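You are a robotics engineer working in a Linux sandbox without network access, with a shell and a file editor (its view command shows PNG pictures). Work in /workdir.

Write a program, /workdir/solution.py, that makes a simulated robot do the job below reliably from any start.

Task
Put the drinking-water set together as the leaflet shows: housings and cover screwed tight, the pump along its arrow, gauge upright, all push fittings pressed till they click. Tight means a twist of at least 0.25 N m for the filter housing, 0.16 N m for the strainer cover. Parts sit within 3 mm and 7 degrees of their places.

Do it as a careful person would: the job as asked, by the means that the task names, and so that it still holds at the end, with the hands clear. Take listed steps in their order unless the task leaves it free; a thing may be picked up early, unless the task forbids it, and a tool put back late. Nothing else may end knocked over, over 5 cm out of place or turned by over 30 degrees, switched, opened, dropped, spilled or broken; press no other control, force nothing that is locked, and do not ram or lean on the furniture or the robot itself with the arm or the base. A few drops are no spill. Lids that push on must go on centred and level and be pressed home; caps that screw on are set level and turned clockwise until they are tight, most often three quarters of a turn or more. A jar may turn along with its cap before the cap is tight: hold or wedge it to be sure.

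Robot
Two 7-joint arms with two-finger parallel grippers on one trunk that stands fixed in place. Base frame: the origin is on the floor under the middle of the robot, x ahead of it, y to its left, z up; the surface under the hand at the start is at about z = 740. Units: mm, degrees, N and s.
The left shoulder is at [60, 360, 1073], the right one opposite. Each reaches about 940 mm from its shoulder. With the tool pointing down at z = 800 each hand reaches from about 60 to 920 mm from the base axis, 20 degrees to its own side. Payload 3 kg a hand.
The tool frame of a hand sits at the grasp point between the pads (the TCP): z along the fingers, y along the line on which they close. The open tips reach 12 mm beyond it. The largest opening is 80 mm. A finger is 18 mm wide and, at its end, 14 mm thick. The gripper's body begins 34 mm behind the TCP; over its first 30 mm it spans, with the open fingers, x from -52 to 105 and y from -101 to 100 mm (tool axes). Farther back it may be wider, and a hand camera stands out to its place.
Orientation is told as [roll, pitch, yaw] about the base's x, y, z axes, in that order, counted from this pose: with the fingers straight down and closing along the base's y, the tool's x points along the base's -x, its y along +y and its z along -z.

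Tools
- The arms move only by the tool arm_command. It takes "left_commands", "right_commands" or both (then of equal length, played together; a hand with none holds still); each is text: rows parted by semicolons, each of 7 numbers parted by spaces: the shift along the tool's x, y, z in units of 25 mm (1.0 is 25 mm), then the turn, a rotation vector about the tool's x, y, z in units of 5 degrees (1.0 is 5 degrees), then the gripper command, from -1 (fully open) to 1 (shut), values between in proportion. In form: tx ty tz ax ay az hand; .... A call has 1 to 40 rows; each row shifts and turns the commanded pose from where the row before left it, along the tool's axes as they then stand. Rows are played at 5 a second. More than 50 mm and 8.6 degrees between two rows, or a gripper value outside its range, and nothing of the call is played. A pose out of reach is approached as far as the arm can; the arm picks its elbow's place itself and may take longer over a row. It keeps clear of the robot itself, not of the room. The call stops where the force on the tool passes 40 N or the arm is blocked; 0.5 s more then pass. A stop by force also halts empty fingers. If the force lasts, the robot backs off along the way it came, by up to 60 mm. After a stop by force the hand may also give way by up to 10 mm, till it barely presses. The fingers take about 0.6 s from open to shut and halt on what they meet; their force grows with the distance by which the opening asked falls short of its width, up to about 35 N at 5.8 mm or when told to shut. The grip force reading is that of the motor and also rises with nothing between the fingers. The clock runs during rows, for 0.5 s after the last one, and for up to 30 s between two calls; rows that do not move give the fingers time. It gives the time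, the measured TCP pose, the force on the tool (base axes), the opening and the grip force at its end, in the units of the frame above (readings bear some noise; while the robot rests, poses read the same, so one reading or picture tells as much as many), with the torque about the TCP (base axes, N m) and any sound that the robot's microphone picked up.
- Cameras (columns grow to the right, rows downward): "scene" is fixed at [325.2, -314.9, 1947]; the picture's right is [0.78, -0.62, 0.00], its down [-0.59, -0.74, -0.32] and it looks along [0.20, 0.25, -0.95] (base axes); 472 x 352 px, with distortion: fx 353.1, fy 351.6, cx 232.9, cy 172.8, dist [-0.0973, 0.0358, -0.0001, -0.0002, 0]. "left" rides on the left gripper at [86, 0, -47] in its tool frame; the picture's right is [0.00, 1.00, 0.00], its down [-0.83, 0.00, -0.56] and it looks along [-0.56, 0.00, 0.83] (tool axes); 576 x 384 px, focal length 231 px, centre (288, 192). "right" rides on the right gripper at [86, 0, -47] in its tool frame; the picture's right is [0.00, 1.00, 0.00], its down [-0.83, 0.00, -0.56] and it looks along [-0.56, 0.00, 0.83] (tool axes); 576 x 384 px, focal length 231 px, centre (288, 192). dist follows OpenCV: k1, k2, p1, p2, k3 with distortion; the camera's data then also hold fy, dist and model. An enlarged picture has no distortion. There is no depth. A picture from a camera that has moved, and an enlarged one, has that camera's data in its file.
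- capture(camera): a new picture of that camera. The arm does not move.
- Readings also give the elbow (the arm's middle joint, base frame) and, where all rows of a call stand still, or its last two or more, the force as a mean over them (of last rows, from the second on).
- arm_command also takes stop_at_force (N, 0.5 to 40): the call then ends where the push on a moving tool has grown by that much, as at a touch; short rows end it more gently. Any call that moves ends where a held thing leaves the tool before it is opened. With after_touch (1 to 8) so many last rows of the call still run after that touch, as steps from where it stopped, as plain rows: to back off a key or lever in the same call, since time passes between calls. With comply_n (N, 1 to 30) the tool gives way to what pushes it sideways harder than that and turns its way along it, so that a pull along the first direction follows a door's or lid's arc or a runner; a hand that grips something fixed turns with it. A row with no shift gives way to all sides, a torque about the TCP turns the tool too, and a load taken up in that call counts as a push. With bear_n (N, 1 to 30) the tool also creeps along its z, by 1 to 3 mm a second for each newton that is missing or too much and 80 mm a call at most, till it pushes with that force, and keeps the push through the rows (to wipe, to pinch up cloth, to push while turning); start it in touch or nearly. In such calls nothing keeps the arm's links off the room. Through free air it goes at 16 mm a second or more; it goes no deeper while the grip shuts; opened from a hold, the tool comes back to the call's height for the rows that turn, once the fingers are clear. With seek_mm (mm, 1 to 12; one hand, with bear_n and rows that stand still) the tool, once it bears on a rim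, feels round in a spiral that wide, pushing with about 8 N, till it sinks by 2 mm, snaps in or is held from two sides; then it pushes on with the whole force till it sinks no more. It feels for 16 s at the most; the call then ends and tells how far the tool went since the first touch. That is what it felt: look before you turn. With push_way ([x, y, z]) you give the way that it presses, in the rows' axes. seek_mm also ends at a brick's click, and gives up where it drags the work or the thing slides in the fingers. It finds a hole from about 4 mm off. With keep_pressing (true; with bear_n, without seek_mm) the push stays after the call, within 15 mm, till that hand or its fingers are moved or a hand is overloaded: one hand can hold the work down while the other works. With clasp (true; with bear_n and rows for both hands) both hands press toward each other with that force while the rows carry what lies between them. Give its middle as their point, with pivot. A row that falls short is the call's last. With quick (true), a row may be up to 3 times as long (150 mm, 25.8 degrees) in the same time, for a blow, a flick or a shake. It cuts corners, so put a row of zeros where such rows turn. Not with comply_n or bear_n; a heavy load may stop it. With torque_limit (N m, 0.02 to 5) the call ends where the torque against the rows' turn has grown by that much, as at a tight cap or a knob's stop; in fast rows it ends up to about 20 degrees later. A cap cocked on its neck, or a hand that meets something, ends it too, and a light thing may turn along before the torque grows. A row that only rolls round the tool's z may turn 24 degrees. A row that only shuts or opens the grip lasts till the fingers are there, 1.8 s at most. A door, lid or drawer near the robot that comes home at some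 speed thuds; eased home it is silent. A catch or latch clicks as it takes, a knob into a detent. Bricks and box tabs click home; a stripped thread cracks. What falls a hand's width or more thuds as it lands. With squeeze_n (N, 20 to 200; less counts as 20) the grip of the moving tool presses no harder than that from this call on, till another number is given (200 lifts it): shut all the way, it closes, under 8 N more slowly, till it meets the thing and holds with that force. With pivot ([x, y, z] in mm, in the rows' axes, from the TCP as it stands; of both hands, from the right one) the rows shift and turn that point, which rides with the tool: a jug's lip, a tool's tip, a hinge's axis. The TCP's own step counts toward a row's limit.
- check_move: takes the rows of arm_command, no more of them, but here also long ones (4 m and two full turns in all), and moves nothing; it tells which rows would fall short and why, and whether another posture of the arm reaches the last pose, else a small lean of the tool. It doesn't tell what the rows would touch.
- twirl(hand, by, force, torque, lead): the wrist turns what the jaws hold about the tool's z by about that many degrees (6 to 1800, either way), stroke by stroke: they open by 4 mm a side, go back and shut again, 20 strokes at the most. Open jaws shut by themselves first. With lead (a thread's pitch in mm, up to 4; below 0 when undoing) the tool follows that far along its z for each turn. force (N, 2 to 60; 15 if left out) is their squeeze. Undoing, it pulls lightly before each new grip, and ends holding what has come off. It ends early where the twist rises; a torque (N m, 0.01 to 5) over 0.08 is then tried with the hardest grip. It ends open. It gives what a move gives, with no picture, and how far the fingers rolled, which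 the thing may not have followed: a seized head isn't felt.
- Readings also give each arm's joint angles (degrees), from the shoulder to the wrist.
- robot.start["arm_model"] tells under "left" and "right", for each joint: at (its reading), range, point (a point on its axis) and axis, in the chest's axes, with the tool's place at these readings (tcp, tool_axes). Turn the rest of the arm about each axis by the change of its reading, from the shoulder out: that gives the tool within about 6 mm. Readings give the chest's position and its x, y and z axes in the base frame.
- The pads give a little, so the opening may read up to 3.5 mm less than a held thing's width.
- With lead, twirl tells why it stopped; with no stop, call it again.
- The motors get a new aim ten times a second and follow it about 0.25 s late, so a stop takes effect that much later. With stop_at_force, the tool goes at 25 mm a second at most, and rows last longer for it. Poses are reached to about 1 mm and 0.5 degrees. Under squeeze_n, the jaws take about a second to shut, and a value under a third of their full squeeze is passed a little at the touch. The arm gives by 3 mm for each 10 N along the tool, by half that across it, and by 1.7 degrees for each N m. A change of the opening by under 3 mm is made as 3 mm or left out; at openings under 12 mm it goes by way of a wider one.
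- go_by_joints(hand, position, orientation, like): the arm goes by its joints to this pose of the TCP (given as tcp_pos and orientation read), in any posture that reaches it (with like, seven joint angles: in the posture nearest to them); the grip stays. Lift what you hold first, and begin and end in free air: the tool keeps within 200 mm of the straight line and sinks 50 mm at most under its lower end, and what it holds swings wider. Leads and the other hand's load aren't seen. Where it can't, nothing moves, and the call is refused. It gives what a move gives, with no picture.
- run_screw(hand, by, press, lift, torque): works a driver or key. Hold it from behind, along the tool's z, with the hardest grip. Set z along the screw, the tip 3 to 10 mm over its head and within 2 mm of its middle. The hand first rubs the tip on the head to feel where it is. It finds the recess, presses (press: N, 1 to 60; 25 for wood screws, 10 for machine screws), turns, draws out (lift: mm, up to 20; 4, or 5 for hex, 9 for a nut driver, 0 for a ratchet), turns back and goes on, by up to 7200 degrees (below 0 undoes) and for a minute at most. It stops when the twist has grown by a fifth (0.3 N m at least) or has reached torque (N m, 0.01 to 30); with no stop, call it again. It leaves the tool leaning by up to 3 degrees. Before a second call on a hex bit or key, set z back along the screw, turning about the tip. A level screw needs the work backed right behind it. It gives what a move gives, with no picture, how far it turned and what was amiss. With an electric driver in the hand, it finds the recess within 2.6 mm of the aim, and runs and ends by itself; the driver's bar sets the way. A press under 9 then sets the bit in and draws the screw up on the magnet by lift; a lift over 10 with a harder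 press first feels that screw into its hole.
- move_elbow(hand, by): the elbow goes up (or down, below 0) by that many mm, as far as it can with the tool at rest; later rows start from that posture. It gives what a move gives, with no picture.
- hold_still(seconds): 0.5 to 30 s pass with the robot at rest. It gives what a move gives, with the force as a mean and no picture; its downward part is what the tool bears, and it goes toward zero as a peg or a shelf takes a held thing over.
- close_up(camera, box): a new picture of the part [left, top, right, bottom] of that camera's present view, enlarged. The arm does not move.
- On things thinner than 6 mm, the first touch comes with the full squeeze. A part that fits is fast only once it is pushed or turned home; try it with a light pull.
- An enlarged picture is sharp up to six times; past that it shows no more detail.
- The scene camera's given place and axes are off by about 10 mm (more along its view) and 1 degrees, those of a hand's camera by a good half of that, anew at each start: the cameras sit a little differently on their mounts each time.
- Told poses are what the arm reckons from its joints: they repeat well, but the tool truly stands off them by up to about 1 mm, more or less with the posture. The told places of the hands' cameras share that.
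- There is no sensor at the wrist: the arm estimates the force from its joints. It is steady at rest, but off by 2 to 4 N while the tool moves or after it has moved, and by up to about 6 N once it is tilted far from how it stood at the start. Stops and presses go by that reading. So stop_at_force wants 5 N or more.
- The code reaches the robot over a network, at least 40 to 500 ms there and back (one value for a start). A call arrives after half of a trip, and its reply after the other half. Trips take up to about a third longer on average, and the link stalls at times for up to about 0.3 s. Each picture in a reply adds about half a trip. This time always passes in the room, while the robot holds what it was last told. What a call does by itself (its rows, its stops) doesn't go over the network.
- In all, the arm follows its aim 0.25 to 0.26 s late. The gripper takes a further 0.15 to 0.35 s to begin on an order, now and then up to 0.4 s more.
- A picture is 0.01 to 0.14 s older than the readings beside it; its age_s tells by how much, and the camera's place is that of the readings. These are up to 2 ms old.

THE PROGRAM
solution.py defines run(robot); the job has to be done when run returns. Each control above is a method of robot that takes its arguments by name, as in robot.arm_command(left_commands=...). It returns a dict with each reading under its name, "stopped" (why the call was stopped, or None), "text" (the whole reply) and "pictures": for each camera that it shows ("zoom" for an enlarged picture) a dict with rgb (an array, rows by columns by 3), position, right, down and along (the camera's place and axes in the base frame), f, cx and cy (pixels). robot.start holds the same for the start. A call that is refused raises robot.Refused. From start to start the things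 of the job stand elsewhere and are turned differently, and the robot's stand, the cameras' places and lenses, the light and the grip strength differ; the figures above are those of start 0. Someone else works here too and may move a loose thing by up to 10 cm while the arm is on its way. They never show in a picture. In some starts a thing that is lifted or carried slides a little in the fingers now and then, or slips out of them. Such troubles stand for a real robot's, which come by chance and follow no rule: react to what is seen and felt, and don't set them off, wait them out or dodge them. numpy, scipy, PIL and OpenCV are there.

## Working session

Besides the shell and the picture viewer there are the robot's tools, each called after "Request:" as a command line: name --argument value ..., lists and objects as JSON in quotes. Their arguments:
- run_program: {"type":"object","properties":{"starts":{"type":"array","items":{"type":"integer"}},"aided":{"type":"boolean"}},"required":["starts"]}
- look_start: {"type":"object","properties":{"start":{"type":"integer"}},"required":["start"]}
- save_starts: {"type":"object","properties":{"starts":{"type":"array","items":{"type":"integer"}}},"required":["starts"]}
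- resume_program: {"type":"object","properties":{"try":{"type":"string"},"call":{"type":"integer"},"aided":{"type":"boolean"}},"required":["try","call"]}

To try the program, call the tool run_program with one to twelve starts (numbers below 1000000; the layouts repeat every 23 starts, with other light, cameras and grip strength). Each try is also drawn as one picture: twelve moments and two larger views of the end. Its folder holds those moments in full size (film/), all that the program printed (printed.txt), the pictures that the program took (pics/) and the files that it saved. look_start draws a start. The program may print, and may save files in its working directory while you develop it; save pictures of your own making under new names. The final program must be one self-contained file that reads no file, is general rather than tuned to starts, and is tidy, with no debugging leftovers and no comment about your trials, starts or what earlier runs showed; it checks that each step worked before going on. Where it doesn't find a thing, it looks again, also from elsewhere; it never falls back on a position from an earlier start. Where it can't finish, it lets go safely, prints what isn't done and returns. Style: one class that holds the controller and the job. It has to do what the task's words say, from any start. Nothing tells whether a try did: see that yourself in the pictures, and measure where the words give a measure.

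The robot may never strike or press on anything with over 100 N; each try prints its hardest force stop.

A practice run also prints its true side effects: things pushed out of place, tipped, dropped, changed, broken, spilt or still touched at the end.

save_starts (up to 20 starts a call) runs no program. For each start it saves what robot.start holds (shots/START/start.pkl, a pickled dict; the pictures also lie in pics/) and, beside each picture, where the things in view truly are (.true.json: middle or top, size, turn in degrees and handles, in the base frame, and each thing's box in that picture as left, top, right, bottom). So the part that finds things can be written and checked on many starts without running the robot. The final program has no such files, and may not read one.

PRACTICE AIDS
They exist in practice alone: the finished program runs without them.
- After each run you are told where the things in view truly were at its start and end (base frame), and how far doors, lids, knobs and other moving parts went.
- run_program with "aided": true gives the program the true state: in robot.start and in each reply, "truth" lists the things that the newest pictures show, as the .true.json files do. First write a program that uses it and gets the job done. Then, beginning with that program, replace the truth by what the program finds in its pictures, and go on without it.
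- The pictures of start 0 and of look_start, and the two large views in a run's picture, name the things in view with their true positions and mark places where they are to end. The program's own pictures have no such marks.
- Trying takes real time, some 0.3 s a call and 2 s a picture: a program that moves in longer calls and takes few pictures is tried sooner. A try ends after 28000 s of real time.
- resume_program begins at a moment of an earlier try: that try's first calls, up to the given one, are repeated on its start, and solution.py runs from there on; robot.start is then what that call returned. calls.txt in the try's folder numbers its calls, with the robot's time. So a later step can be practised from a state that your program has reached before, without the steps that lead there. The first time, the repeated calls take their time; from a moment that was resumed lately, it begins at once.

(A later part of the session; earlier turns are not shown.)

```bash
cd /workdir; cat src/00_head.py src/10_geom.py src/20_models.py
```

```text
"""Puts the drinking-water set together as its leaflet shows.

Parts are found and measured by fitting their shapes to the hand cameras' pictures. A small planner
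picks grasps, and regrasps on the table, that the arms reach without touching anything else.
Units are mm, degrees and N; poses are 4 x 4 matrices in the base frame.
"""
from types import SimpleNamespace as Record

import cv2
import numpy as np
from scipy.optimize import least_squares
from scipy.spatial.transform import Rotation

# ---------------------------------------------------------------- poses

X, Y, Z = np.eye(3)
DOWN = np.diag([-1.0, 1.0, -1.0])
inverse = np.linalg.inv


def turn(vector):
    """Rotation matrix (or matrices) of a rotation vector in degrees."""
    return Rotation.from_rotvec(np.radians(vector)).as_matrix()


def turn_of(matrix):
    return np.degrees(Rotation.from_matrix(matrix).as_rotvec())


def pose(place=(0, 0, 0), axes=np.eye(3)):
    place, axes = np.asarray(place, float), np.asarray(axes, float)
    result = np.zeros(np.broadcast_shapes(place.shape[:-1], axes.shape[:-2]) + (4, 4))
    result[..., :3, :3], result[..., :3, 3], result[..., 3, 3] = axes, place, 1
    return result


def carry(frame, points):
    """Points of a frame (or of each of many frames) in the frame's parent."""
    points = np.asarray(points, float)
    place = frame[..., :3, 3] if points.ndim == 1 else frame[..., None, :3, 3]
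    return points @ np.swapaxes(frame[..., :3, :3], -1, -2) + place


def shifted(frame, by):
    return pose(frame[..., :3, 3] + by, frame[..., :3, :3])


def nudge(step):
    """The small motion [shift, turn]."""
    return pose(step[:3], turn(step[3:6]))


def norm(vectors):
    return np.linalg.norm(vectors, axis=-1)


def unit(vectors):
    return vectors / np.maximum(norm(vectors), 1e-9)[..., None]


def angle_between(a, b):
    return np.degrees(np.arccos(np.clip(np.sum(unit(a) * unit(b), -1), -1, 1)))


def is_near(a, b, distance, angle):
    """Whether two poses differ by no more than a distance and an angle."""
    return norm(a[:3, 3] - b[:3, 3]) <= distance and norm(turn_of(a[:3, :3].T @ b[:3, :3])) <= angle


def heading(vector):
    return np.degrees(np.arctan2(vector[..., 1], vector[..., 0]))


def wrap(angle):
    return (angle + 180) % 360 - 180


# ---------------------------------------------------------------- shapes

def rod(colour, radius, start, end, at=(0, 0), axis=2, taper=None, rims=(0, 1)):
    """A cylinder along a main axis; with taper, the radius at its end, a cone."""
    radii = radius, radius if taper is None else taper
    centre = np.insert(np.array(at, float), axis, (start + end) / 2)
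    half = np.insert(np.full(2, float(max(radii))), axis, (end - start) / 2)
    ends = [circle(radii[i], np.insert(np.array(at, float), axis, (start, end)[i]), axis) for i in (0, 1)]
    return Record(colour=colour, centre=centre, half=half, axis=axis, radii=radii,
                  rims=[ends[i] for i in rims], corners=np.vstack(ends))


def block(colour, xs, ys, zs):
    low, high = np.array([xs, ys, zs], float).T
    corners = np.where(np.indices((2, 2, 2)).reshape(3, -1).T, high, low)
    return Record(colour=colour, centre=(low + high) / 2, half=(high - low) / 2, axis=None, corners=corners)


def circle(radius, centre, axis=2, count=24):
    angles = np.linspace(0, 2 * np.pi, count, endpoint=False)
    return np.insert(radius * np.c_[np.cos(angles), np.sin(angles)], axis, 0, axis=1) + centre


def spot(colour, radius, centre, facing=1):
    """A round mark or hole on a level face."""
    return Record(colour=colour, corners=circle(radius, centre), facing=facing, round=True)


def patch(colour, corners, height):
    """A flat mark on an upper face."""
    corners = np.array([(x, y, height) for x, y in corners], float)
    return Record(colour=colour, corners=corners, facing=1, round=False)


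def along_line(a, b, spacing):
    count = max(2, int(round(norm(b - a) / spacing)))
    return a + (np.arange(count)[:, None] + 0.5) / count * (b - a), np.tile(unit(b - a), (count, 1))


def along_circle(corners, spacing):
    centre = corners.mean(0)
    u, v = corners[0] - centre, corners[len(corners) // 4] - centre
    angles = np.linspace(0, 2 * np.pi, max(10, int(round(2 * np.pi * norm(u) / spacing))), endpoint=False)[:, None]
    return centre + np.cos(angles) * u + np.sin(angles) * v, unit(np.cos(angles) * v - np.sin(angles) * u)


def shape(solids, marks=(), spacing=2.0, clear=False):
    """A rigid thing of solids and flat marks, with points and tangents along its fixed edges."""
    edges = []
    for solid in solids:
        if solid.axis is None:
            edges += [along_line(solid.corners[i], solid.corners[i | bit], spacing)
                      for i in range(8) for bit in (1, 2, 4) if not i & bit]
        else:
            edges += [along_circle(rim, spacing) for rim in solid.rims]
    for mark in marks:
        mark.bearer = np.argmin([distance_to([solid], mark.corners).max() for solid in solids])
        if mark.round:
            edges.append(along_circle(mark.corners, spacing))
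        else:
            edges += [along_line(a, b, spacing) for a, b in zip(mark.corners, np.roll(mark.corners, 1, 0))]
    hull = np.vstack([solid.corners for solid in solids])
    low, high = hull.min(0), hull.max(0)
    return Record(solids=solids, marks=marks, spacing=spacing, clear=clear, hull=hull,
                  middle=(low + high) / 2, reach=norm(hull - (low + high) / 2).max(),
                  points=np.vstack([e[0] for e in edges]), tangents=np.vstack([e[1] for e in edges]))


def crossing(solid, starts, rays, shrink=0.0):
    """How far along each ray it enters a solid and how far it leaves it; it misses where the first is greater."""
    starts, rays, half = starts - solid.centre, rays + 1e-7, np.maximum(solid.half - shrink, 0.05)
    a, b = (-half - starts) / rays, (half - starts) / rays
    enter, leave = np.minimum(a, b).max(-1), np.maximum(a, b).min(-1)
    if solid.axis is not None:
        s, d = np.delete(starts, solid.axis, -1), np.delete(rays, solid.axis, -1)
        square = (d * d).sum(-1)
        nearest = -(s * d).sum(-1) / square
        room = (min(solid.radii) - shrink) ** 2 - ((s + nearest[..., None] * d) ** 2).sum(-1)
        span = np.sign(room) * np.sqrt(np.abs(room) / square)
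        enter, leave = np.maximum(enter, nearest - span), np.minimum(leave, nearest + span)
    return enter, leave


def hidden(solids, points, eye):
    """Which points have one of the solids between themselves and the eye."""
    result = np.zeros(len(points), bool)
    for solid in solids:
        enter, leave = crossing(solid, points, eye - points, 0.3)
        result |= np.maximum(enter, 0) < np.minimum(leave, 1)
    return result


def outline(model, eye):
    """Points and tangents of a shape's edges and of its round solids' flanks as seen from the eye."""
    points, tangents = [model.points], [model.tangents]
    for solid in model.solids:
        if solid.axis is None or solid.half[solid.axis] < 0.9:
            continue
        axis = np.eye(3)[solid.axis]
        toward = (eye - solid.centre) * (1 - axis)
        cosine = np.mean(solid.radii) / max(norm(toward), 1e-6)
        if cosine < 0.9:
            for side in (-1, 1):
                out = cosine * unit(toward) + side * np.sqrt(1 - cosine ** 2) * np.cross(axis, unit(toward))
                line = along_line(solid.centre - axis * solid.half + solid.radii[0] * out,
                                  solid.centre + axis * solid.half + solid.radii[1] * out, model.spacing)
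                points.append(line[0])
                tangents.append(line[1])
    return np.vstack(points), np.vstack(tangents)


def distance_to(solids, points):
    """Signed distance of points from the nearest of the solids."""
    result = np.full(points.shape[:-1], np.inf)
    for solid in solids:
        offset = np.abs(points - solid.centre)
        if solid.axis is None:
            excess = offset - solid.half
        else:
            u, v = (i for i in range(3) if i != solid.axis)
            excess = np.stack([np.hypot(offset[..., u], offset[..., v]) - max(solid.radii),
                               offset[..., solid.axis] - solid.half[solid.axis]], -1)
        result = np.minimum(result, norm(np.maximum(excess, 0)) + np.minimum(excess.max(-1), 0))
    return result


# ---------------------------------------------------------------- the set

TABLE = 740.0
PLATE_TOP = TABLE + 23
BACK, FRONT = 42.0, -45.0
HEADS = [(BACK, 88.0), (BACK, 0.0), (BACK, -88.0)]
STRAINER, GAUGE_SOCKET, INLET, OUTLET = (FRONT, 137.0), (FRONT, -140.0), (BACK, 152.0), (BACK, -152.0)
RISERS = [(FRONT, 83.0), (FRONT, -83.0)]


def arrow(x, half, neck, barb, shaft, height):
    """A red arrow that points along -y."""
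    side = [(x + barb, -neck), (x + shaft, -neck), (x + shaft, half)]
    return patch("red", [(x, -half)] + side + [(2 * x - u, v) for u, v in side[::-1]], height)


def plate_shape():
    """The base plate: origin in the middle of its top, x away from the robot."""
    solids = [block("white", (-84.5, 84.5), (-179.3, 179.3), (-23, 0))]
    marks = []
    for at in HEADS:
        solids += [rod("white", 21, 0, 21, at), rod("white", 5, 21, 36, at, rims=()),
                   rod("white", 5, 36, 39, at, taper=3, rims=(1,))]
    solids += [rod("white", 13.9, 0, 12.6, STRAINER), rod("white", 8, 12.6, 24, STRAINER, rims=()),
               rod("white", 8, 24, 27, STRAINER, taper=6.2, rims=(1,))]
    for at, height in ((INLET, 20), (OUTLET, 20), (GAUGE_SOCKET, 20), (RISERS[0], 50), (RISERS[1], 50)):
        solids.append(rod("grey", 8.8, 0, height, at))
        marks.append(spot("black", 4.8, (*at, height)))
    for side in (-1, 1):
        solids += [block("grey", sorted((FRONT + side * 23, FRONT + side * 26)), (-47, 47), (0, 8)),
                   block("grey", (FRONT - 23, FRONT + 23), sorted((side * 44, side * 47)), (0, 8))]
    return shape(solids, marks, 3.0)


def tube_shape(colour, radius, bore, height, side=None, hole="black"):
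    solids = [rod(side or colour, radius, 0, height)]
    marks = [spot(colour, radius, (0, 0, height)), spot(colour, radius, (0, 0, 0), -1)] if side else []
    return shape(solids, marks + [spot(hole, bore, (0, 0, height)), spot(hole, bore, (0, 0, 0), -1)])


def cup_shape(radius, bore, height):
    return shape([rod("clear", radius, 0, height - 2.3), rod("clear", radius, height - 2.3, height, taper=radius - 3.6, rims=(1,)),
                  rod("clear", bore, 0, height - 4.9)], clear=True)


def stem(at=(0, 0)):
    return [rod("white", 3.3, 0, 2.2, at, taper=4.6), rod("white", 4.6, 2.2, 14, at, rims=(1,))]


def pump_shape():
    solids = [block("black", (-22, 22), (-43, 43), (0, 4)), block("black", (-17.5, 17.5), (10, 42), (4, 30)),
              rod("grey", 13, -40, 10, (0, 19.5), axis=1), block("black", (-11, 11), (-40, 40), (29, 36))]
    solids += [rod("grey", 9, 36, 50, (0, y)) for y in (-28, 28)]
    marks = [spot("black", 4.9, (0, y, 50)) for y in (-28, 28)]
    marks += [patch("white", [(-9.3, -17.3), (9.3, -17.3), (9.3, 17.3), (-9.3, 17.3)], 36), arrow(0, 15.4, 1.8, 8.1, 2.5, 36)]
    return shape(solids, marks)


def link_shape():
    solids = [rod("blue", 5, -13.4, 13.4, (0, 30), axis=1, rims=())]
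    for side in (-1, 1):
        at = (0, side * 27.5)
        solids += stem(at) + [rod("white", 8, 14, 36.7, at), rod("white", 8, 36.7, 39, at, taper=5.5, rims=(1,)),
                              rod("white", 7.5, *sorted((side * 13.4, side * 27.5)), (0, 30), axis=1, rims=(int(side < 0),))]
    return shape(solids, spacing=1.5)


def tail_shape(colour):
    barbs = [rod(colour, 5.5, z, z + 5, taper=4.4) for z in (32, 37, 42)]
    return shape(stem() + [rod(colour, 9, 14, 28), rod(colour, 4.4, 28, 32, rims=(0,))] + barbs, spacing=1.0)


def gauge_shape():
    solids = stem() + [rod("grey", 7, 14, 22.5), rod("black", 19, 22.5, 37.5), rod("black", 19, 37.5, 39, taper=17.1, rims=())]
    label = patch("blue", [(-15.2, -4.8), (-10.2, -4.8), (-10.2, 4.8), (-15.2, 4.8)], 39)
    needle = patch("black", [(0.4, 0.4), (-0.4, -0.4), (-11.2, 10.6), (-10.6, 11.2)], 39)
    return shape(solids, [spot("white", 17.1, (0, 0, 39)), spot("black", 2, (0, 0, 39)), label, needle], 1.2)


PLATE = plate_shape()
UPRIGHT, LYING, OVERTURNED = np.eye(3), turn(90 * Y), turn(180 * Y)


def grasps(width, opening, ways, offset=0.0, turns=(0,), roll=0, cost=0.0, ease=10, at=(0, 0, 0)):
    """Tool poses in a part's frame. ways: leans from the part's axis, each with the TCP's height on that axis.

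    From leans of 35 degrees on, the TCP stands off the axis, so that the fingertips clear the table when the part lies.
    """
    return [Record(frame=pose(at, turn(spin * Z)) @ pose((-offset * (lean > 35), 0, height), turn(-lean * Y) @ DOWN @ turn((flip + roll) * Z)),
                   width=width, opening=opening, release=min(width + ease, opening), cost=cost)
            for lean, height in ways for spin in turns for flip in (0, 180)]


def kind(name, model, rests, spins=1, level=TABLE, solids=None, holds=(), lays=1, squeeze=200, presses=()):
    """A sort of thing.

    rests: the ways it can lie, the usual one first; lays: how many of them it may be put down in;
    spins: how often it repeats about its z; level: what it is expected on; holds: its grasps;
    presses: the points by which it is pressed home; plain: the share of its edges that has to show for it to count as seen.
    """
    return Record(name=name, shape=model, rests=rests, spins=spins, level=level, solids=solids or model.solids,
                  holds=holds, lays=lays, squeeze=squeeze, presses=presses, plain=0.22 if model.clear else 0.3)


ROUND = 24
BASE = kind("base plate", PLATE, [UPRIGHT])
LEAFLET = kind("leaflet", shape([block("paper", (0, 1), (-211, 211), (0, 302))], spacing=6), [turn(30 * Y)],
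               solids=[block("paper", (-2, 150), (-216, 216), (-2, 306))])
BOARD = kind("board", shape([block("wood", (-48.5, 48.5), (-101.5, 101.5), (0, 17))], spacing=4), [UPRIGHT], 2)
RACK = kind("rack", shape([block("wood", (-123, 123), ys, (0, 8)) for ys in ((-15, -9), (9, 15))], spacing=4), [UPRIGHT], 2)
RING = kind("seal ring", tube_shape("red", 29, 22.8, 5, hole="grey"), [UPRIGHT], ROUND, TABLE + 8,
            holds=grasps(42, 70, [(0, 6.2), (15, 8), (30, 9), (44, 9)], ease=24) + grasps(42, 70, [(0, 13.6), (15, 15.5)], cost=6, ease=24))
CARTRIDGES = [kind(colour + " cartridge", tube_shape(colour, 17, 5.56, 70, side), [UPRIGHT, LYING], ROUND, squeeze=20,
                   holds=grasps(34, 54, [(0, 55), (15, 55), (30, 55), (45, 54), (58, 52), (90, 35)])
                   + grasps(34, 43, [(0, 60), (20, 62), (45, 60), (90, 35), (125, 16)], 4, cost=2))
              for colour, side in (("white", "pale"), ("black", None), ("orange", None))]
HOUSING = kind("filter housing", cup_shape(27.5, 23, 105), [LYING, UPRIGHT, OVERTURNED], ROUND, lays=2,
               holds=grasps(55, 78, [(0, 88), (20, 88), (42, 86), (55, 84), (90, 52)])
               + grasps(55, 66, [(42, 86), (65, 80), (90, 52), (90, 25), (90, 80), (115, 25), (138, 19)], 6, cost=2))
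MESH = kind("strainer mesh", tube_shape("black", 11.4, 8.8, 34), [UPRIGHT, LYING], ROUND, squeeze=20,
            holds=grasps(23, 44, [(0, 27), (15, 28), (30, 29), (45, 26), (90, 17)], 5.5)
            + grasps(23, 31, [(0, 36), (20, 37), (45, 31), (90, 17), (130, 10)], 5.5, cost=2))
COVER = kind("strainer cover", cup_shape(20, 15, 56), [LYING, UPRIGHT, OVERTURNED], ROUND, lays=2,
             holds=grasps(40, 62, [(0, 46), (20, 44), (42, 42), (55, 40), (90, 28)])
             + grasps(40, 50, [(42, 42), (65, 36), (90, 28), (115, 20), (138, 14)], 6, cost=2) + grasps(56, 70, [(90, 28)], 13, roll=90, cost=3))
PUMP = kind("pump", pump_shape(), [UPRIGHT, turn(99 * Y), turn(-99 * Y)], presses=[(0, 0, 36)],
            holds=grasps(74, 80, [(0, 49.5)]) + grasps(74, 80, [(15, 51), (30, 52), (48, 52)], 7, (0, 180), cost=0.5)
            + grasps(22, 48, [(0, 42), (15, 43), (30, 44)], turns=(90, -90), cost=2)
            + grasps(18, 40, [(48, 52)], 6, range(0, 181, 30), cost=5, at=(0, -28, 0))
            + grasps(18, 40, [(48, 52)], 6, range(180, 361, 30), cost=5, at=(0, 28, 0)))
LINK = kind("link pipe", link_shape(), [LYING, UPRIGHT, OVERTURNED], 2, presses=[(0, 0, 35), (0, 27.5, 39), (0, -27.5, 39)],
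            holds=grasps(71, 80, [(0, 30), (40, 28), (48, 28), (56, 28), (72, 27), (108, 24), (130, 23)], 9) + grasps(71, 80, [(90, 26)], 6)
            + grasps(12, 28, [(90, 30)], 6, roll=90, cost=2) + grasps(12, 28, [(90, 30)], 10, turns=(-35, -18, 18, 35), roll=90, cost=3))
TAILS = [kind(colour + " hose tail", tail_shape(colour), [LYING, UPRIGHT, OVERTURNED], ROUND, presses=[(0, 0, 47)],
              holds=grasps(18, 40, [(0, 30), (40, 25), (48, 25), (56, 25), (72, 23), (108, 20), (130, 19)], 8) + grasps(18, 40, [(90, 21)], 5)
              + grasps(18, 26, [(45, 25), (90, 21), (130, 19)], 8, cost=2) + grasps(47, 60, [(90, 23.5)], 9, roll=90, cost=3))
         for colour in ("blue", "green")]
GAUGE = kind("gauge", gauge_shape(), [UPRIGHT, OVERTURNED, LYING, turn(55 * Y)], presses=[(0, 0, 39)],
             holds=grasps(38, 58, [(0, 33)], turns=range(0, 180, 15)) + grasps(38, 58, [(18, 34), (34, 35), (50, 35)], turns=range(0, 360, 20), cost=0.3)
             + grasps(38, 58, [(90, 30), (140, 28)], cost=2))


def fitting(sort, at, seat, entry, finish=None, torque=0.0, release=None):
    """A step of the leaflet. Heights of the part's foot over the plate: at home, at first contact, where it is let go and where it lands."""
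    release = seat if release is None else release
    return Record(sort=sort, at=at, seat=seat, entry=entry, finish=finish, torque=torque, release=release,
                  landing={"screw": release, "press": release - 1}.get(finish, seat))


STEPS = ([fitting(RING, at, 0, 39, "tuck", release=16) for at in HEADS]
         + [fitting(sort, at, 21, 39) for sort, at in zip(CARTRIDGES, HEADS)]
         + [fitting(HOUSING, at, 6, 91, "screw", 0.5, release=15) for at in HEADS]
         + [fitting(MESH, STRAINER, 15, 27), fitting(COVER, STRAINER, 1, 49, "screw", 0.35, release=10), fitting(PUMP, (FRONT, 0), 1, 8, "press", release=2)]
         + [fitting(LINK, (FRONT, y), 37, 52, "press", release=41) for y in (55.5, -55.5)]
         + [fitting(sort, at, 6, 20, "press", release=10) for sort, at in zip(TAILS + [GAUGE], (INLET, OUTLET, GAUGE_SOCKET))])
STEPS = [Record(**vars(step), number=number) for number, step in enumerate(STEPS)]
THREAD_PITCH, RING_SQUASHED = 3.0, 35.5


def last_step(sort):
    return [step for step in STEPS if step.sort is sort][-1]


def finger_solids(opening, margin=0.0):
    """The two fingers in the tool's frame."""
    return [block("hand", (-width - margin, width + margin), sorted((side * (opening / 2 + inner - margin), side * (opening / 2 + outer + margin))),
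                  (back - margin, front + margin))
            for side in (-1, 1) for width, inner, outer, back, front in ((9, 0, 14, -8, 12), (10, 2, 21, -22, -8), (11, 7, 27, -36, -22))]
```

```bash
cd /workdir; cat src/30_fit.py src/40_find.py
```

```text
# ---------------------------------------------------------------- fitting shapes to edges

TONES = np.array([[0.30, 0.59, 0.11], [0.9, -0.75, -0.15], [-0.3, -0.6, 0.9]], np.float32)


def make_view(picture, mount):
    """A picture with its camera's pose, corrected by the mount's error."""
    axes = np.array([picture["right"], picture["down"], picture["along"]]).T
    told = pose(picture["position"], Rotation.from_matrix(axes).as_matrix())
    rgb = np.asarray(picture["rgb"], np.float32)
    return Record(told=told, camera=told @ mount, f=picture["f"], centre=np.array([picture["cx"], picture["cy"]]) - 0.5,
                  rgb=rgb, tones=cv2.GaussianBlur(rgb @ TONES.T, (0, 0), 0.7), blockers=[])


def pixels(view, points, camera=None):
    camera = view.camera if camera is None else camera
    local = (points - camera[:3, 3]) @ camera[:3, :3]
    return view.centre + view.f * local[..., :2] / np.maximum(local[..., 2:], 1)


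def on_level(view, spots, height):
    """Where the rays through pixels meet a level."""
    spots = (np.asarray(spots, float) - view.centre) / view.f
    rays = np.concatenate([spots, np.ones_like(spots[..., :1])], -1) @ view.camera[:3, :3].T
    eye = view.camera[:3, 3]
    return eye + rays * (height - eye[2]) / np.minimum(rays[..., 2:], -1e-3)


def in_picture(view, spots, border=3):
    return np.all((spots > border) & (spots < np.array(view.rgb.shape[1::-1]) - 1 - border), -1)


def blocked(view, points):
    """Which points lie behind one of the view's blockers (solids and their pose)."""
    result = np.zeros(len(points), bool)
    for solids, frame in view.blockers:
        back = inverse(frame)
        result |= hidden(solids, carry(back, points), carry(back, view.camera[:3, 3]))
    return result


def seen_edges(view, model, frame):
    """The visible edge points of a shape at a pose, with their pixels and normals in the picture."""
    eye = carry(inverse(frame), view.camera[:3, 3])
    points, tangents = outline(model, eye)
    spots = pixels(view, carry(frame, points))
    along = pixels(view, carry(frame, points + 0.1 * tangents)) - spots
    scale = view.f / norm(points - eye)
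    keep = in_picture(view, spots) & (norm(along) > 0.03 * scale)
    if not model.clear:
        keep[keep] = ~hidden(model.solids, points[keep], eye)
    keep[keep] = ~blocked(view, carry(frame, points[keep]))
    return Record(points=points[keep], spots=spots[keep], normals=unit(along[keep])[:, ::-1] * (1, -1),
                  scale=view.f / norm(model.middle - eye), keep=keep)


def find_steps(view, edges, span, contrast):
    """For each edge point the offsets (mm) and weights of the clearest colour steps along its normal."""
    stride = max(0.5, span * edges.scale / 40)
    offsets = np.arange(-span * edges.scale - 3 * stride - 2, span * edges.scale + 3 * stride + 2, stride)
    line = edges.spots[:, None] + offsets[:, None] * edges.normals[:, None]
    profile = 0
    for side in (-2, -1, 0, 1, 2):
        grid = (line + side * max(0.7, stride) * edges.normals[:, None, ::-1] * (1, -1)).astype(np.float32)
        profile = profile + cv2.remap(view.tones, grid, None, cv2.INTER_LINEAR, borderMode=cv2.BORDER_REPLICATE) / 5
    gap = max(1, int(round(1 / stride)))
    slope = norm(profile[:, 2 * gap:] - profile[:, :-2 * gap])
    before, here, after = slope[:, :-2], slope[:, 1:-1], slope[:, 2:]
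    peaks = np.where((here > before) & (here >= after), here, 0)
    fine = 0.5 * (before - after) / np.minimum(before - 2 * here + after, -1e-6)
    places = (offsets[gap + 1:-gap - 1] + stride * np.clip(fine, -1, 1)) / edges.scale
    best = np.argsort(-peaks, 1)[:, :5]
    strength = np.take_along_axis(peaks, best, 1) / np.clip(profile[..., :1].mean(1) / 100, 0.45, 1)
    return np.take_along_axis(places, best, 1), strength ** 2 / (strength ** 2 + contrast ** 2)


def agreement(places, weights, offsets, width):
    return weights * np.exp(-0.5 * ((places - offsets[..., None]) / width) ** 2)


def fit_edges(views, model, arrange, spread, spans=(6, 3, 1.5), contrast=12.0, guesses=300, start=None):
    """Finds the parameters at which a shape's edges lie on colour steps in all views.

    arrange(parameters, view) gives the shape's pose and the camera's; the parameters are expected
    within their spread of zero. Returns them, their uncertainty and the share of edges that agree.
    """
    spread = np.asarray(spread, float)
    values, random = np.zeros(len(spread)) if start is None else start, np.random.default_rng(0)
    result = Record(values=values, doubt=np.diag(spread ** 2), score=0.0, count=0)
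    for stage, span in enumerate(spans):
        rates, places, weights, floor = [], [], [], []
        for view in views:
            frame, camera = arrange(values, view)
            edges = seen_edges(Record(**{**vars(view), "camera": camera}), model, frame)
            if len(edges.points) < 4:
                continue
            columns = []
            for step in np.diag(spread):
                frame, camera = arrange(values + 1e-3 * step, view)
                moved = pixels(view, carry(frame, edges.points), camera) - edges.spots
                columns.append((moved * edges.normals).sum(1) / edges.scale * 1e3)
            found = find_steps(view, edges, span, contrast)
            rates.append(np.array(columns).T)
            places.append(found[0])
            weights.append(found[1])
            floor.append(np.full(len(edges.points), 0.5 / edges.scale))
        if not rates:
            return result
        rates, places, weights, floor = (np.concatenate(x) for x in (rates, places, weights, floor))
        so_far, change = values / spread, np.zeros(len(spread))
        if stage == 0 and guesses:
            trials = random.normal(size=(guesses, len(spread))) * random.uniform(0, 1.3, (guesses, 1))
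            some = slice(None, None, max(1, len(rates) // 400))
            marks = agreement(places[some], weights[some], trials @ rates[some].T, span / 5).max(2).mean(1)
            change = trials[np.argmax(marks - 0.004 * (trials ** 2).sum(1))]
        for width in np.geomspace(span / 4, span / 8, 8):
            width = np.hypot(width, floor)
            likely = agreement(places, weights, rates @ change, width[:, None])
            share = likely / (likely.sum(1, keepdims=True) + 0.25)
            trust = 0.15 / width ** 2
            matrix = rates.T @ (rates * (trust * share.sum(1))[:, None]) + np.eye(len(spread))
            change = np.linalg.solve(matrix, rates.T @ (trust * (share * places).sum(1)) - so_far)
        values = values + change * spread
        score = agreement(places, weights, rates @ change, np.hypot(0.3, floor)[:, None]).max(1).mean()
        result = Record(values=values, doubt=np.linalg.inv(matrix) * np.outer(spread, spread), score=score, count=len(rates))
    return result


def fit_pose(views, model, frame, spread, axes=None, pivot=None, **options):
    """Fits a shape's pose near a guess; spread is for shifts and turns along the axes, about the pivot."""
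    spread = np.maximum(np.asarray(spread, float), 1e-3)
    about = pose(carry(frame, model.middle) if pivot is None else pivot, np.eye(3) if axes is None else axes)
    local = inverse(about) @ frame
    result = fit_edges(views, model, lambda values, view: (about @ nudge(values) @ local, view.camera), spread, **options)
    result.frame = about @ nudge(result.values) @ local
    return result


# ---------------------------------------------------------------- finding things

def plan_view(view, height, low, high, step):
    """The picture as laid on a level, rows along x and columns along y; where it is valid; the points."""
    xs, ys = (np.arange(a, b, step) for a, b in zip(low, high))
    points = np.stack([*np.meshgrid(xs, ys, indexing="ij"), np.full((len(xs), len(ys)), height)], -1)
    spots = pixels(view, points).astype(np.float32)
    valid = in_picture(view, spots) & (cv2.remap(covered(view), spots, None, cv2.INTER_NEAREST) == 0)
    return cv2.remap(view.rgb, spots, None, cv2.INTER_LINEAR), valid, points


def fill(image, spots, value):
    spots = np.clip(spots, -4000, 4000)
    cv2.fillConvexPoly(image, cv2.convexHull(np.round(spots * 8).astype(np.int32)), value, shift=3)


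def covered(view):
    """The pixels that the view's blockers cover."""
    mask = np.zeros(view.rgb.shape[:2], np.uint8)
    for solids, frame in view.blockers:
        for solid in solids:
            fill(mask, pixels(view, carry(frame, solid.corners)), 1)
    return mask


def find_plate(view):
    """A first guess of the plate's pose, from its pale outline and the dark frame of its tray."""
    step = 3.0
    plan, valid, points = plan_view(view, PLATE_TOP, (380, -600), (960, 500), step)
    pale = np.where(valid, np.log(plan.min(2) + 20), np.nan)
    grid = np.stack([*np.meshgrid(*[np.arange(-75, 76) * step] * 2, indexing="ij"), np.zeros((151, 151))], -1)
    rises = {(axis, sign): cv2.dilate(np.clip(np.nan_to_num(np.roll(pale, sign, axis) - np.roll(pale, -sign, axis)), 0, 0.15), np.ones((4, 4)))
             for axis in (0, 1) for sign in (-1, 1)}
    best, frame = 0.0, None
    for yaw in range(-16, 17, 2):
        score = 0
        for centre, half in (((0, 0), PLATE.solids[0].half[:2]), ((FRONT, 0), (23, 44))):
            local = (grid @ turn(yaw * Z))[..., :2] - centre
            for (axis, sign), rise in rises.items():
                line = (np.abs(sign * local[..., axis] - half[axis]) < step / 2) & (np.abs(local[..., 1 - axis]) < half[1 - axis])
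                score = score + cv2.filter2D(rise, -1, np.float32(line) / line.sum(), borderType=cv2.BORDER_CONSTANT)
        if score.max() > best:
            best, frame = score.max(), pose(points.reshape(-1, 3)[score.argmax()], turn(yaw * Z))
    return frame


MOUNT_SPREAD = np.array([7, 7, 7, 0.6, 0.6, 0.6])


def calibrate(views, plate):
    """The plate's pose and the error of a camera's mount, from views of the plate from several sides."""
    fits = [fit_pose([view], PLATE, plate, (10, 10, 6, 0.7, 0.7, 1.2), spans=(20, 10, 5, 3), guesses=1500) for view in views]
    good = [(view, fit) for view, fit in zip(views, fits) if fit.score > 0.42]
    if len(good) < 3:
        return None

    def arrange(values, view):
        return plate @ nudge(values[:6]), view.told @ nudge(values[6:])

    def misses(values):
        gaps = [carry(inverse(arrange(values, view)[1]) @ arrange(values, view)[0], PLATE.hull[:8])
                - carry(inverse(view.camera) @ fit.frame, PLATE.hull[:8]) for view, fit in good]
        return np.r_[np.ravel(gaps) / 2, values / spread]

    spread = np.r_[20, 20, 0.5, 0.1, 0.1, 3, MOUNT_SPREAD]
    rough = least_squares(misses, np.zeros(12)).x
    fit = fit_edges([view for view, _ in good], PLATE, arrange, spread, spans=(4, 3, 2), start=rough, guesses=0)
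    return Record(plate=plate @ nudge(fit.values[:6]), mount=nudge(fit.values[6:]), score=fit.score, values=fit.values, doubt=fit.doubt)


def resting(model, axes, middle, level):
    """The pose of a shape with these axes that rests on a level, its middle over a point."""
    place = np.append(middle[:2] - (axes @ model.middle)[:2], level - (model.hull @ axes[2]).min())
    return pose(place, axes)


def ramp(values, low, high):
    return np.clip((values - low) / (high - low), 0, 1)


COLOURS = ["grey", "red", "orange", "wood", "blue", "green", "white", "black", "clear", "paper"]


def paint(view, bench):
    """Gives a view, for each pixel, how much it is of each colour (-1 to 1), judged against the bare table."""
    logs = np.log(cv2.GaussianBlur(view.rgb, (0, 0), 0.8) + 8)
    tones = np.stack([logs.mean(2), logs[..., 0] - logs[..., 1], logs[..., 2] - logs[..., 1]], -1)
    small = cv2.resize(tones, None, fx=0.125, fy=0.125, interpolation=cv2.INTER_NEAREST)
    grid = np.stack(np.meshgrid(*(np.arange(n) * 8 for n in small.shape[1::-1])), -1)
    ground = on_level(view, grid, TABLE)[..., :2]
    over = np.all((ground > bench[0]) & (ground < bench[1]), -1)
    view.free = (cv2.resize(np.uint8(over), tones.shape[1::-1], interpolation=cv2.INTER_NEAREST) > 0) & (covered(view) == 0)
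    bare, u, v = view.free[::8, ::8], *np.moveaxis(grid / grid[-1, -1] * 2 - 1, -1, 0)
    terms = np.stack([u ** i * v ** j for i in range(5) for j in range(5 - i)], -1)
    table = usual = np.median(small[bare] if bare.sum() > 20 else small.reshape(-1, 3), 0)
    for leeway in (3, 2, 1.5, 1, 1, 1, 1):
        weight = (bare * np.exp(-(((small - table) / (0.2, 0.03, 0.04) / leeway) ** 2).sum(-1)))[..., None]
        weighted = (terms * weight).reshape(-1, terms.shape[-1]).T
        smooth = usual + terms @ np.linalg.solve(weighted @ terms.reshape(weighted.T.shape) + 0.1 * np.eye(len(weighted)),
                                                 weighted @ (small - usual).reshape(-1, 3))
        table = smooth + cv2.GaussianBlur((small - smooth) * weight, (0, 0), 6) / (cv2.GaussianBlur(weight, (0, 0), 6)[..., None] + 0.02)
    light, a, b = np.moveaxis(tones - cv2.resize(table, tones.shape[1::-1]), -1, 0)
    vivid = np.hypot(a, b)
    red = ramp(a + 1.5 * b, 0.15, 0.4) * ramp(a, 0.3, 0.55)
    teal = cv2.GaussianBlur(np.clip(-a - 0.25 * np.maximum(b, 0), -0.02, 0.08), (0, 0), 1.5)
    streaks = cv2.GaussianBlur(np.abs(light - cv2.GaussianBlur(light, (0, 0), 2)), (0, 0), 2)
    teal += np.clip(streaks - 1.3 * np.percentile(streaks, 30), 0, 0.012) * ramp(teal, -0.002, 0.006)
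    shares = [0.5 + 0 * a, red, ramp(a, 0.2, 0.42) * ramp(-b, 0.15, 0.35) * (1 - red), ramp(a, 0.09, 0.17) * ramp(-b, 0.15, 0.25) * (1 - red),
              ramp(b - a, 0.3, 0.55) * ramp(-a, 0.05, 0.2) * ramp(b, 0.1, 0.25), ramp(-a, 0.12, 0.25) * ramp(-b, 0.12, 0.25),
              ramp(light, 0.05, 0.28) * ramp(vivid, 0.2, 0.12), ramp(-light, 0.25, 0.5) * ramp(vivid, 0.55, 0.35),
              ramp(teal, 0.008, 0.03) * ramp(np.abs(light), 0.6, 0.4) * ramp(vivid, 0.35, 0.25),
              ramp(a - b, 0.04, 0.1) * ramp(vivid, 0.35, 0.25)]
    view.colours = np.float32(np.stack(shares) * 2 - 1)


def render(view, model, frame, size, corner=(0, 0), scale=1.0):
    """The number of the colour that a shape shows in each pixel of a part of the picture; 255 beside it."""
    image = np.full(size[::-1], 255, np.uint8)
    eye = carry(inverse(frame), view.camera[:3, 3])
    for i in np.argsort([-norm(solid.centre - eye) for solid in model.solids]):
        marks = [mark for mark in model.marks if mark.bearer == i and (eye[2] - mark.corners[0, 2]) * mark.facing > 0]
        for face in [model.solids[i]] + marks:
            colour = face.colour.replace("pale", "grey" if abs(frame[2, 2]) > 0.5 else "white")
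            fill(image, (pixels(view, carry(frame, face.corners)) - corner) * scale, COLOURS.index(colour))
    return image


def evidence(views, model, frame):
    """How far the colours speak for a shape at a pose: in mm2 of its seen area, and as a share of that area."""
    gains, areas = 0.0, 0.0
    for view in views:
        spots = pixels(view, carry(frame, model.hull))
        scale = view.f / max((carry(frame, model.middle) - view.camera[:3, 3]) @ view.camera[:3, 2], 30)
        border = int(min(2 + 4 * scale, 25))
        low = np.maximum(spots.min(0).astype(int) - border, 0)
        high = np.minimum(spots.max(0).astype(int) + border + 1, view.rgb.shape[1::-1])
        window = slice(low[1], high[1]), slice(low[0], high[0])
        if np.any(high - low < 4) or not view.free[window].any():
            continue
        labels, free = render(view, model, frame, high - low, low), view.free[window]
        inside = np.uint8(labels < 255)
        counts = np.bincount((labels * inside).ravel(), minlength=len(COLOURS))
        counts[0] = 0
        if not counts.any():
            continue
        colours = view.colours[(slice(None), *window)]
        weights = (np.minimum(np.sqrt(counts.max() / np.maximum(counts, 1)), 3) * (counts > 0))[labels * inside] * free
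        around = (cv2.dilate(inside, np.ones((2 * border - 1,) * 2)) > cv2.dilate(inside, np.ones((3, 3)))) & free
        gain = (np.take_along_axis(colours, (labels * inside)[None], 0)[0] * weights).sum()
        gains += (gain - 0.7 * np.maximum(colours[counts > 0].max(0)[around], 0).sum()) / max(scale, 1.0) ** 2
        areas += weights.sum() / max(scale, 1.0) ** 2
    return Record(gain=gains, share=gains / (areas + 0.1 * model.reach ** 2))


def top_points(model, axes):
    """Points on the upper side of a resting shape, counted from its middle's foot, and their colours."""
    frame = resting(model, axes, np.zeros(2), 0)
    above = Record(camera=pose(1e4 * Z, DOWN), f=1e4, centre=np.array([150.0, 150.0]))
    labels = render(above, model, frame, (300, 300))
    inner = (cv2.erode(labels, np.ones((3, 3))) == cv2.dilate(labels, np.ones((3, 3)))) & (labels > 0) & (labels < 255)
    spots = np.random.default_rng(0).permutation(np.argwhere(inner))[:40]
    columns = on_level(above, spots[:, ::-1], 0)[:, None] + np.arange(120, 0, -1)[:, None] * Z
    first = np.argmax(distance_to(model.solids, carry(inverse(frame), columns)) < 0.5, 1)
    return columns[np.arange(len(spots)), first], labels[tuple(spots.T)]


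def search(views, sort, rests, level, area, count=5):
    """Poses within the arms' range at which the views' colours speak for a thing of that sort."""
    step, model = 3.0, sort.shape
    grid = np.stack(np.meshgrid(*(np.arange(a, b, step) for a, b in zip(*area)), indexing="ij"), -1)
    rim_width = int(model.reach / step) + 2
    layers = {}

    def layer(colour, height):
        if (colour, height) not in layers:
            total, seen = 0, 0
            for view in views:
                spots = np.float32(pixels(view, np.dstack([grid, np.full(grid.shape[:2], level + height)])))
                free = cv2.remap(np.float32(view.free), spots, None, cv2.INTER_NEAREST)
                total, seen = total + free * cv2.remap(view.colours[colour], spots, None, cv2.INTER_LINEAR), seen + free
            layers[colour, height] = np.pad(total / np.maximum(seen, 1), rim_width)
        return layers[colour, height]

    found = []
    for rest in rests:
        points, labels = top_points(model, rest)
        heights = np.round(points[:, 2] / 5) * 5
        repeats = sort.spins if abs(rest[2, 2]) > 0.99 else 1
        yaws = np.arange(0, 360 / repeats, np.clip(500 / model.reach, 3, 15))
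        scores, guesses = [], []
        for yaw in yaws:
            shifts = np.round(points @ turn(-yaw * Z) / step).astype(int) + rim_width
            scores.append(sum(layer(label, height)[i:i + grid.shape[0], j:j + grid.shape[1]]
                              for (i, j, _), label, height in zip(shifts, labels, heights)) / len(points))
        best, which = np.max(scores, 0) * (shoulder_distance(grid) < 960), np.argmax(scores, 0)
        for _ in range(3 * count):
            cell = np.unravel_index(best.argmax(), best.shape)
            if best[cell] < 0.05:
                break
            for back in (0, 180)[:1 + (repeats == 1)]:
                guesses.append(resting(model, turn((yaws[which[cell]] + back) * Z) @ rest, grid[cell], level))
            best[norm(grid - grid[cell]) < 0.6 * model.reach] = -1
        guesses = sorted((frame for frame in guesses if gap(views[0], model, frame) > -12), key=lambda frame: -evidence(views, model, frame).share)
        found += [climb(views, model, frame) for frame in guesses[:count]]
    return [hit for hit in found if hit.share > 0.1 and gap(views[0], model, hit.frame) > -6]


def gap(view, model, frame):
    """How far a shape at a pose keeps from the view's blockers."""
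    return min(distance_to(solids, carry(inverse(place) @ frame, model.hull)).min() for solids, place in view.blockers)


def climb(views, model, frame):
    """Shifts and turns a resting pose for as long as its colours fit better."""
    best = evidence(views, model, frame)
    for size in (5.0, 2.0):
        for stride in np.diag([size, size, 0, 0, 0, 60 * size / model.reach])[[0, 1, 5] * 2]:
            for way in (stride, -stride):
                for _ in range(8):
                    about = pose(carry(frame, model.middle))
                    moved = about @ nudge(way) @ inverse(about) @ frame
                    mark = evidence(views, model, moved)
                    if mark.gain <= best.gain + 1:
                        break
                    frame, best = moved, mark
    return Record(frame=frame, **vars(best))


def fit_part(views, sort, frame, spread, spans=(5, 2.5, 1.5), **options):
    return fit_pose(views, sort.shape, frame, spread, spans=spans, contrast=5 if sort.shape.clear else 12, **options)


def twins(sort, frame):
    """A pose and those that are easily taken for it."""
    middle = pose(sort.shape.middle)
    swap = X if sort.shape.clear else Z if sort is PUMP else None
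    return [frame] + ([] if swap is None else [frame @ middle @ pose(axes=turn(180 * swap)) @ inverse(middle)])


def face_label(view, frame):
    """A gauge's pose, turned to where the blue label shows on its dial."""
    ring = np.array([circle(radius, (0, 0, 39), count=120) for radius in (11.5, 12.7, 14)])
    red, _, blue = cv2.remap(view.rgb, np.float32(pixels(view, carry(frame, ring))), None, cv2.INTER_LINEAR).mean(0).T
    blueness = np.maximum(blue - red - np.median(blue - red) - 10, 0) ** 2
    return frame @ pose(axes=turn(heading(-blueness @ ring[1]) * Z)) if blueness.sum() > 1000 else frame


def match(views, sort, rests, level, area):
    """The pose that colours and edges speak for most, and whether it is beyond doubt; None if nothing fits."""
    hits = search(views, sort, rests, level, area)
    for hit in hits:
        fit = max((fit_part(views, sort, frame, (3, 3, 0.6, 0.2, 0.2, 5), (6, 3), guesses=100)
                   for frame in twins(sort, hit.frame)[:1 + sort.shape.clear]), key=lambda fit: fit.score)
        hit.frame, hit.score = fit.frame, fit.score
        hit.sure = hit.score > 0.2 and hit.share > 0.45 if sort.shape.clear else hit.score > 0.31 and hit.share + hit.score > 0.66
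    return max(hits, key=lambda hit: hit.share + 1.5 * hit.score, default=None)


def find_leaflet(views, plate):
    """The leaflet's pose; it leans somewhere behind the plate."""
    guesses = [plate @ pose((x, y, TABLE - PLATE_TOP), LEAFLET.rests[0]) for x in range(120, 360, 40) for y in range(-240, 241, 60)]
    best = max(guesses, key=lambda frame: evidence(views, LEAFLET.shape, frame).gain)
    return fit_part(views, LEAFLET, climb(views, LEAFLET.shape, best).frame, (6, 6, 0.1, 0.1, 0.1, 2), (12, 6, 3))


def set_aside(views, solids, frame):
    """Keeps the pixels of a known thing out of later searches."""
    for view in views:
        mask = np.zeros(view.free.shape, np.uint8)
        for solid in solids:
            fill(mask, pixels(view, carry(frame, solid.corners)), 1)
        view.free &= cv2.dilate(mask, np.ones((3, 3))) == 0
```

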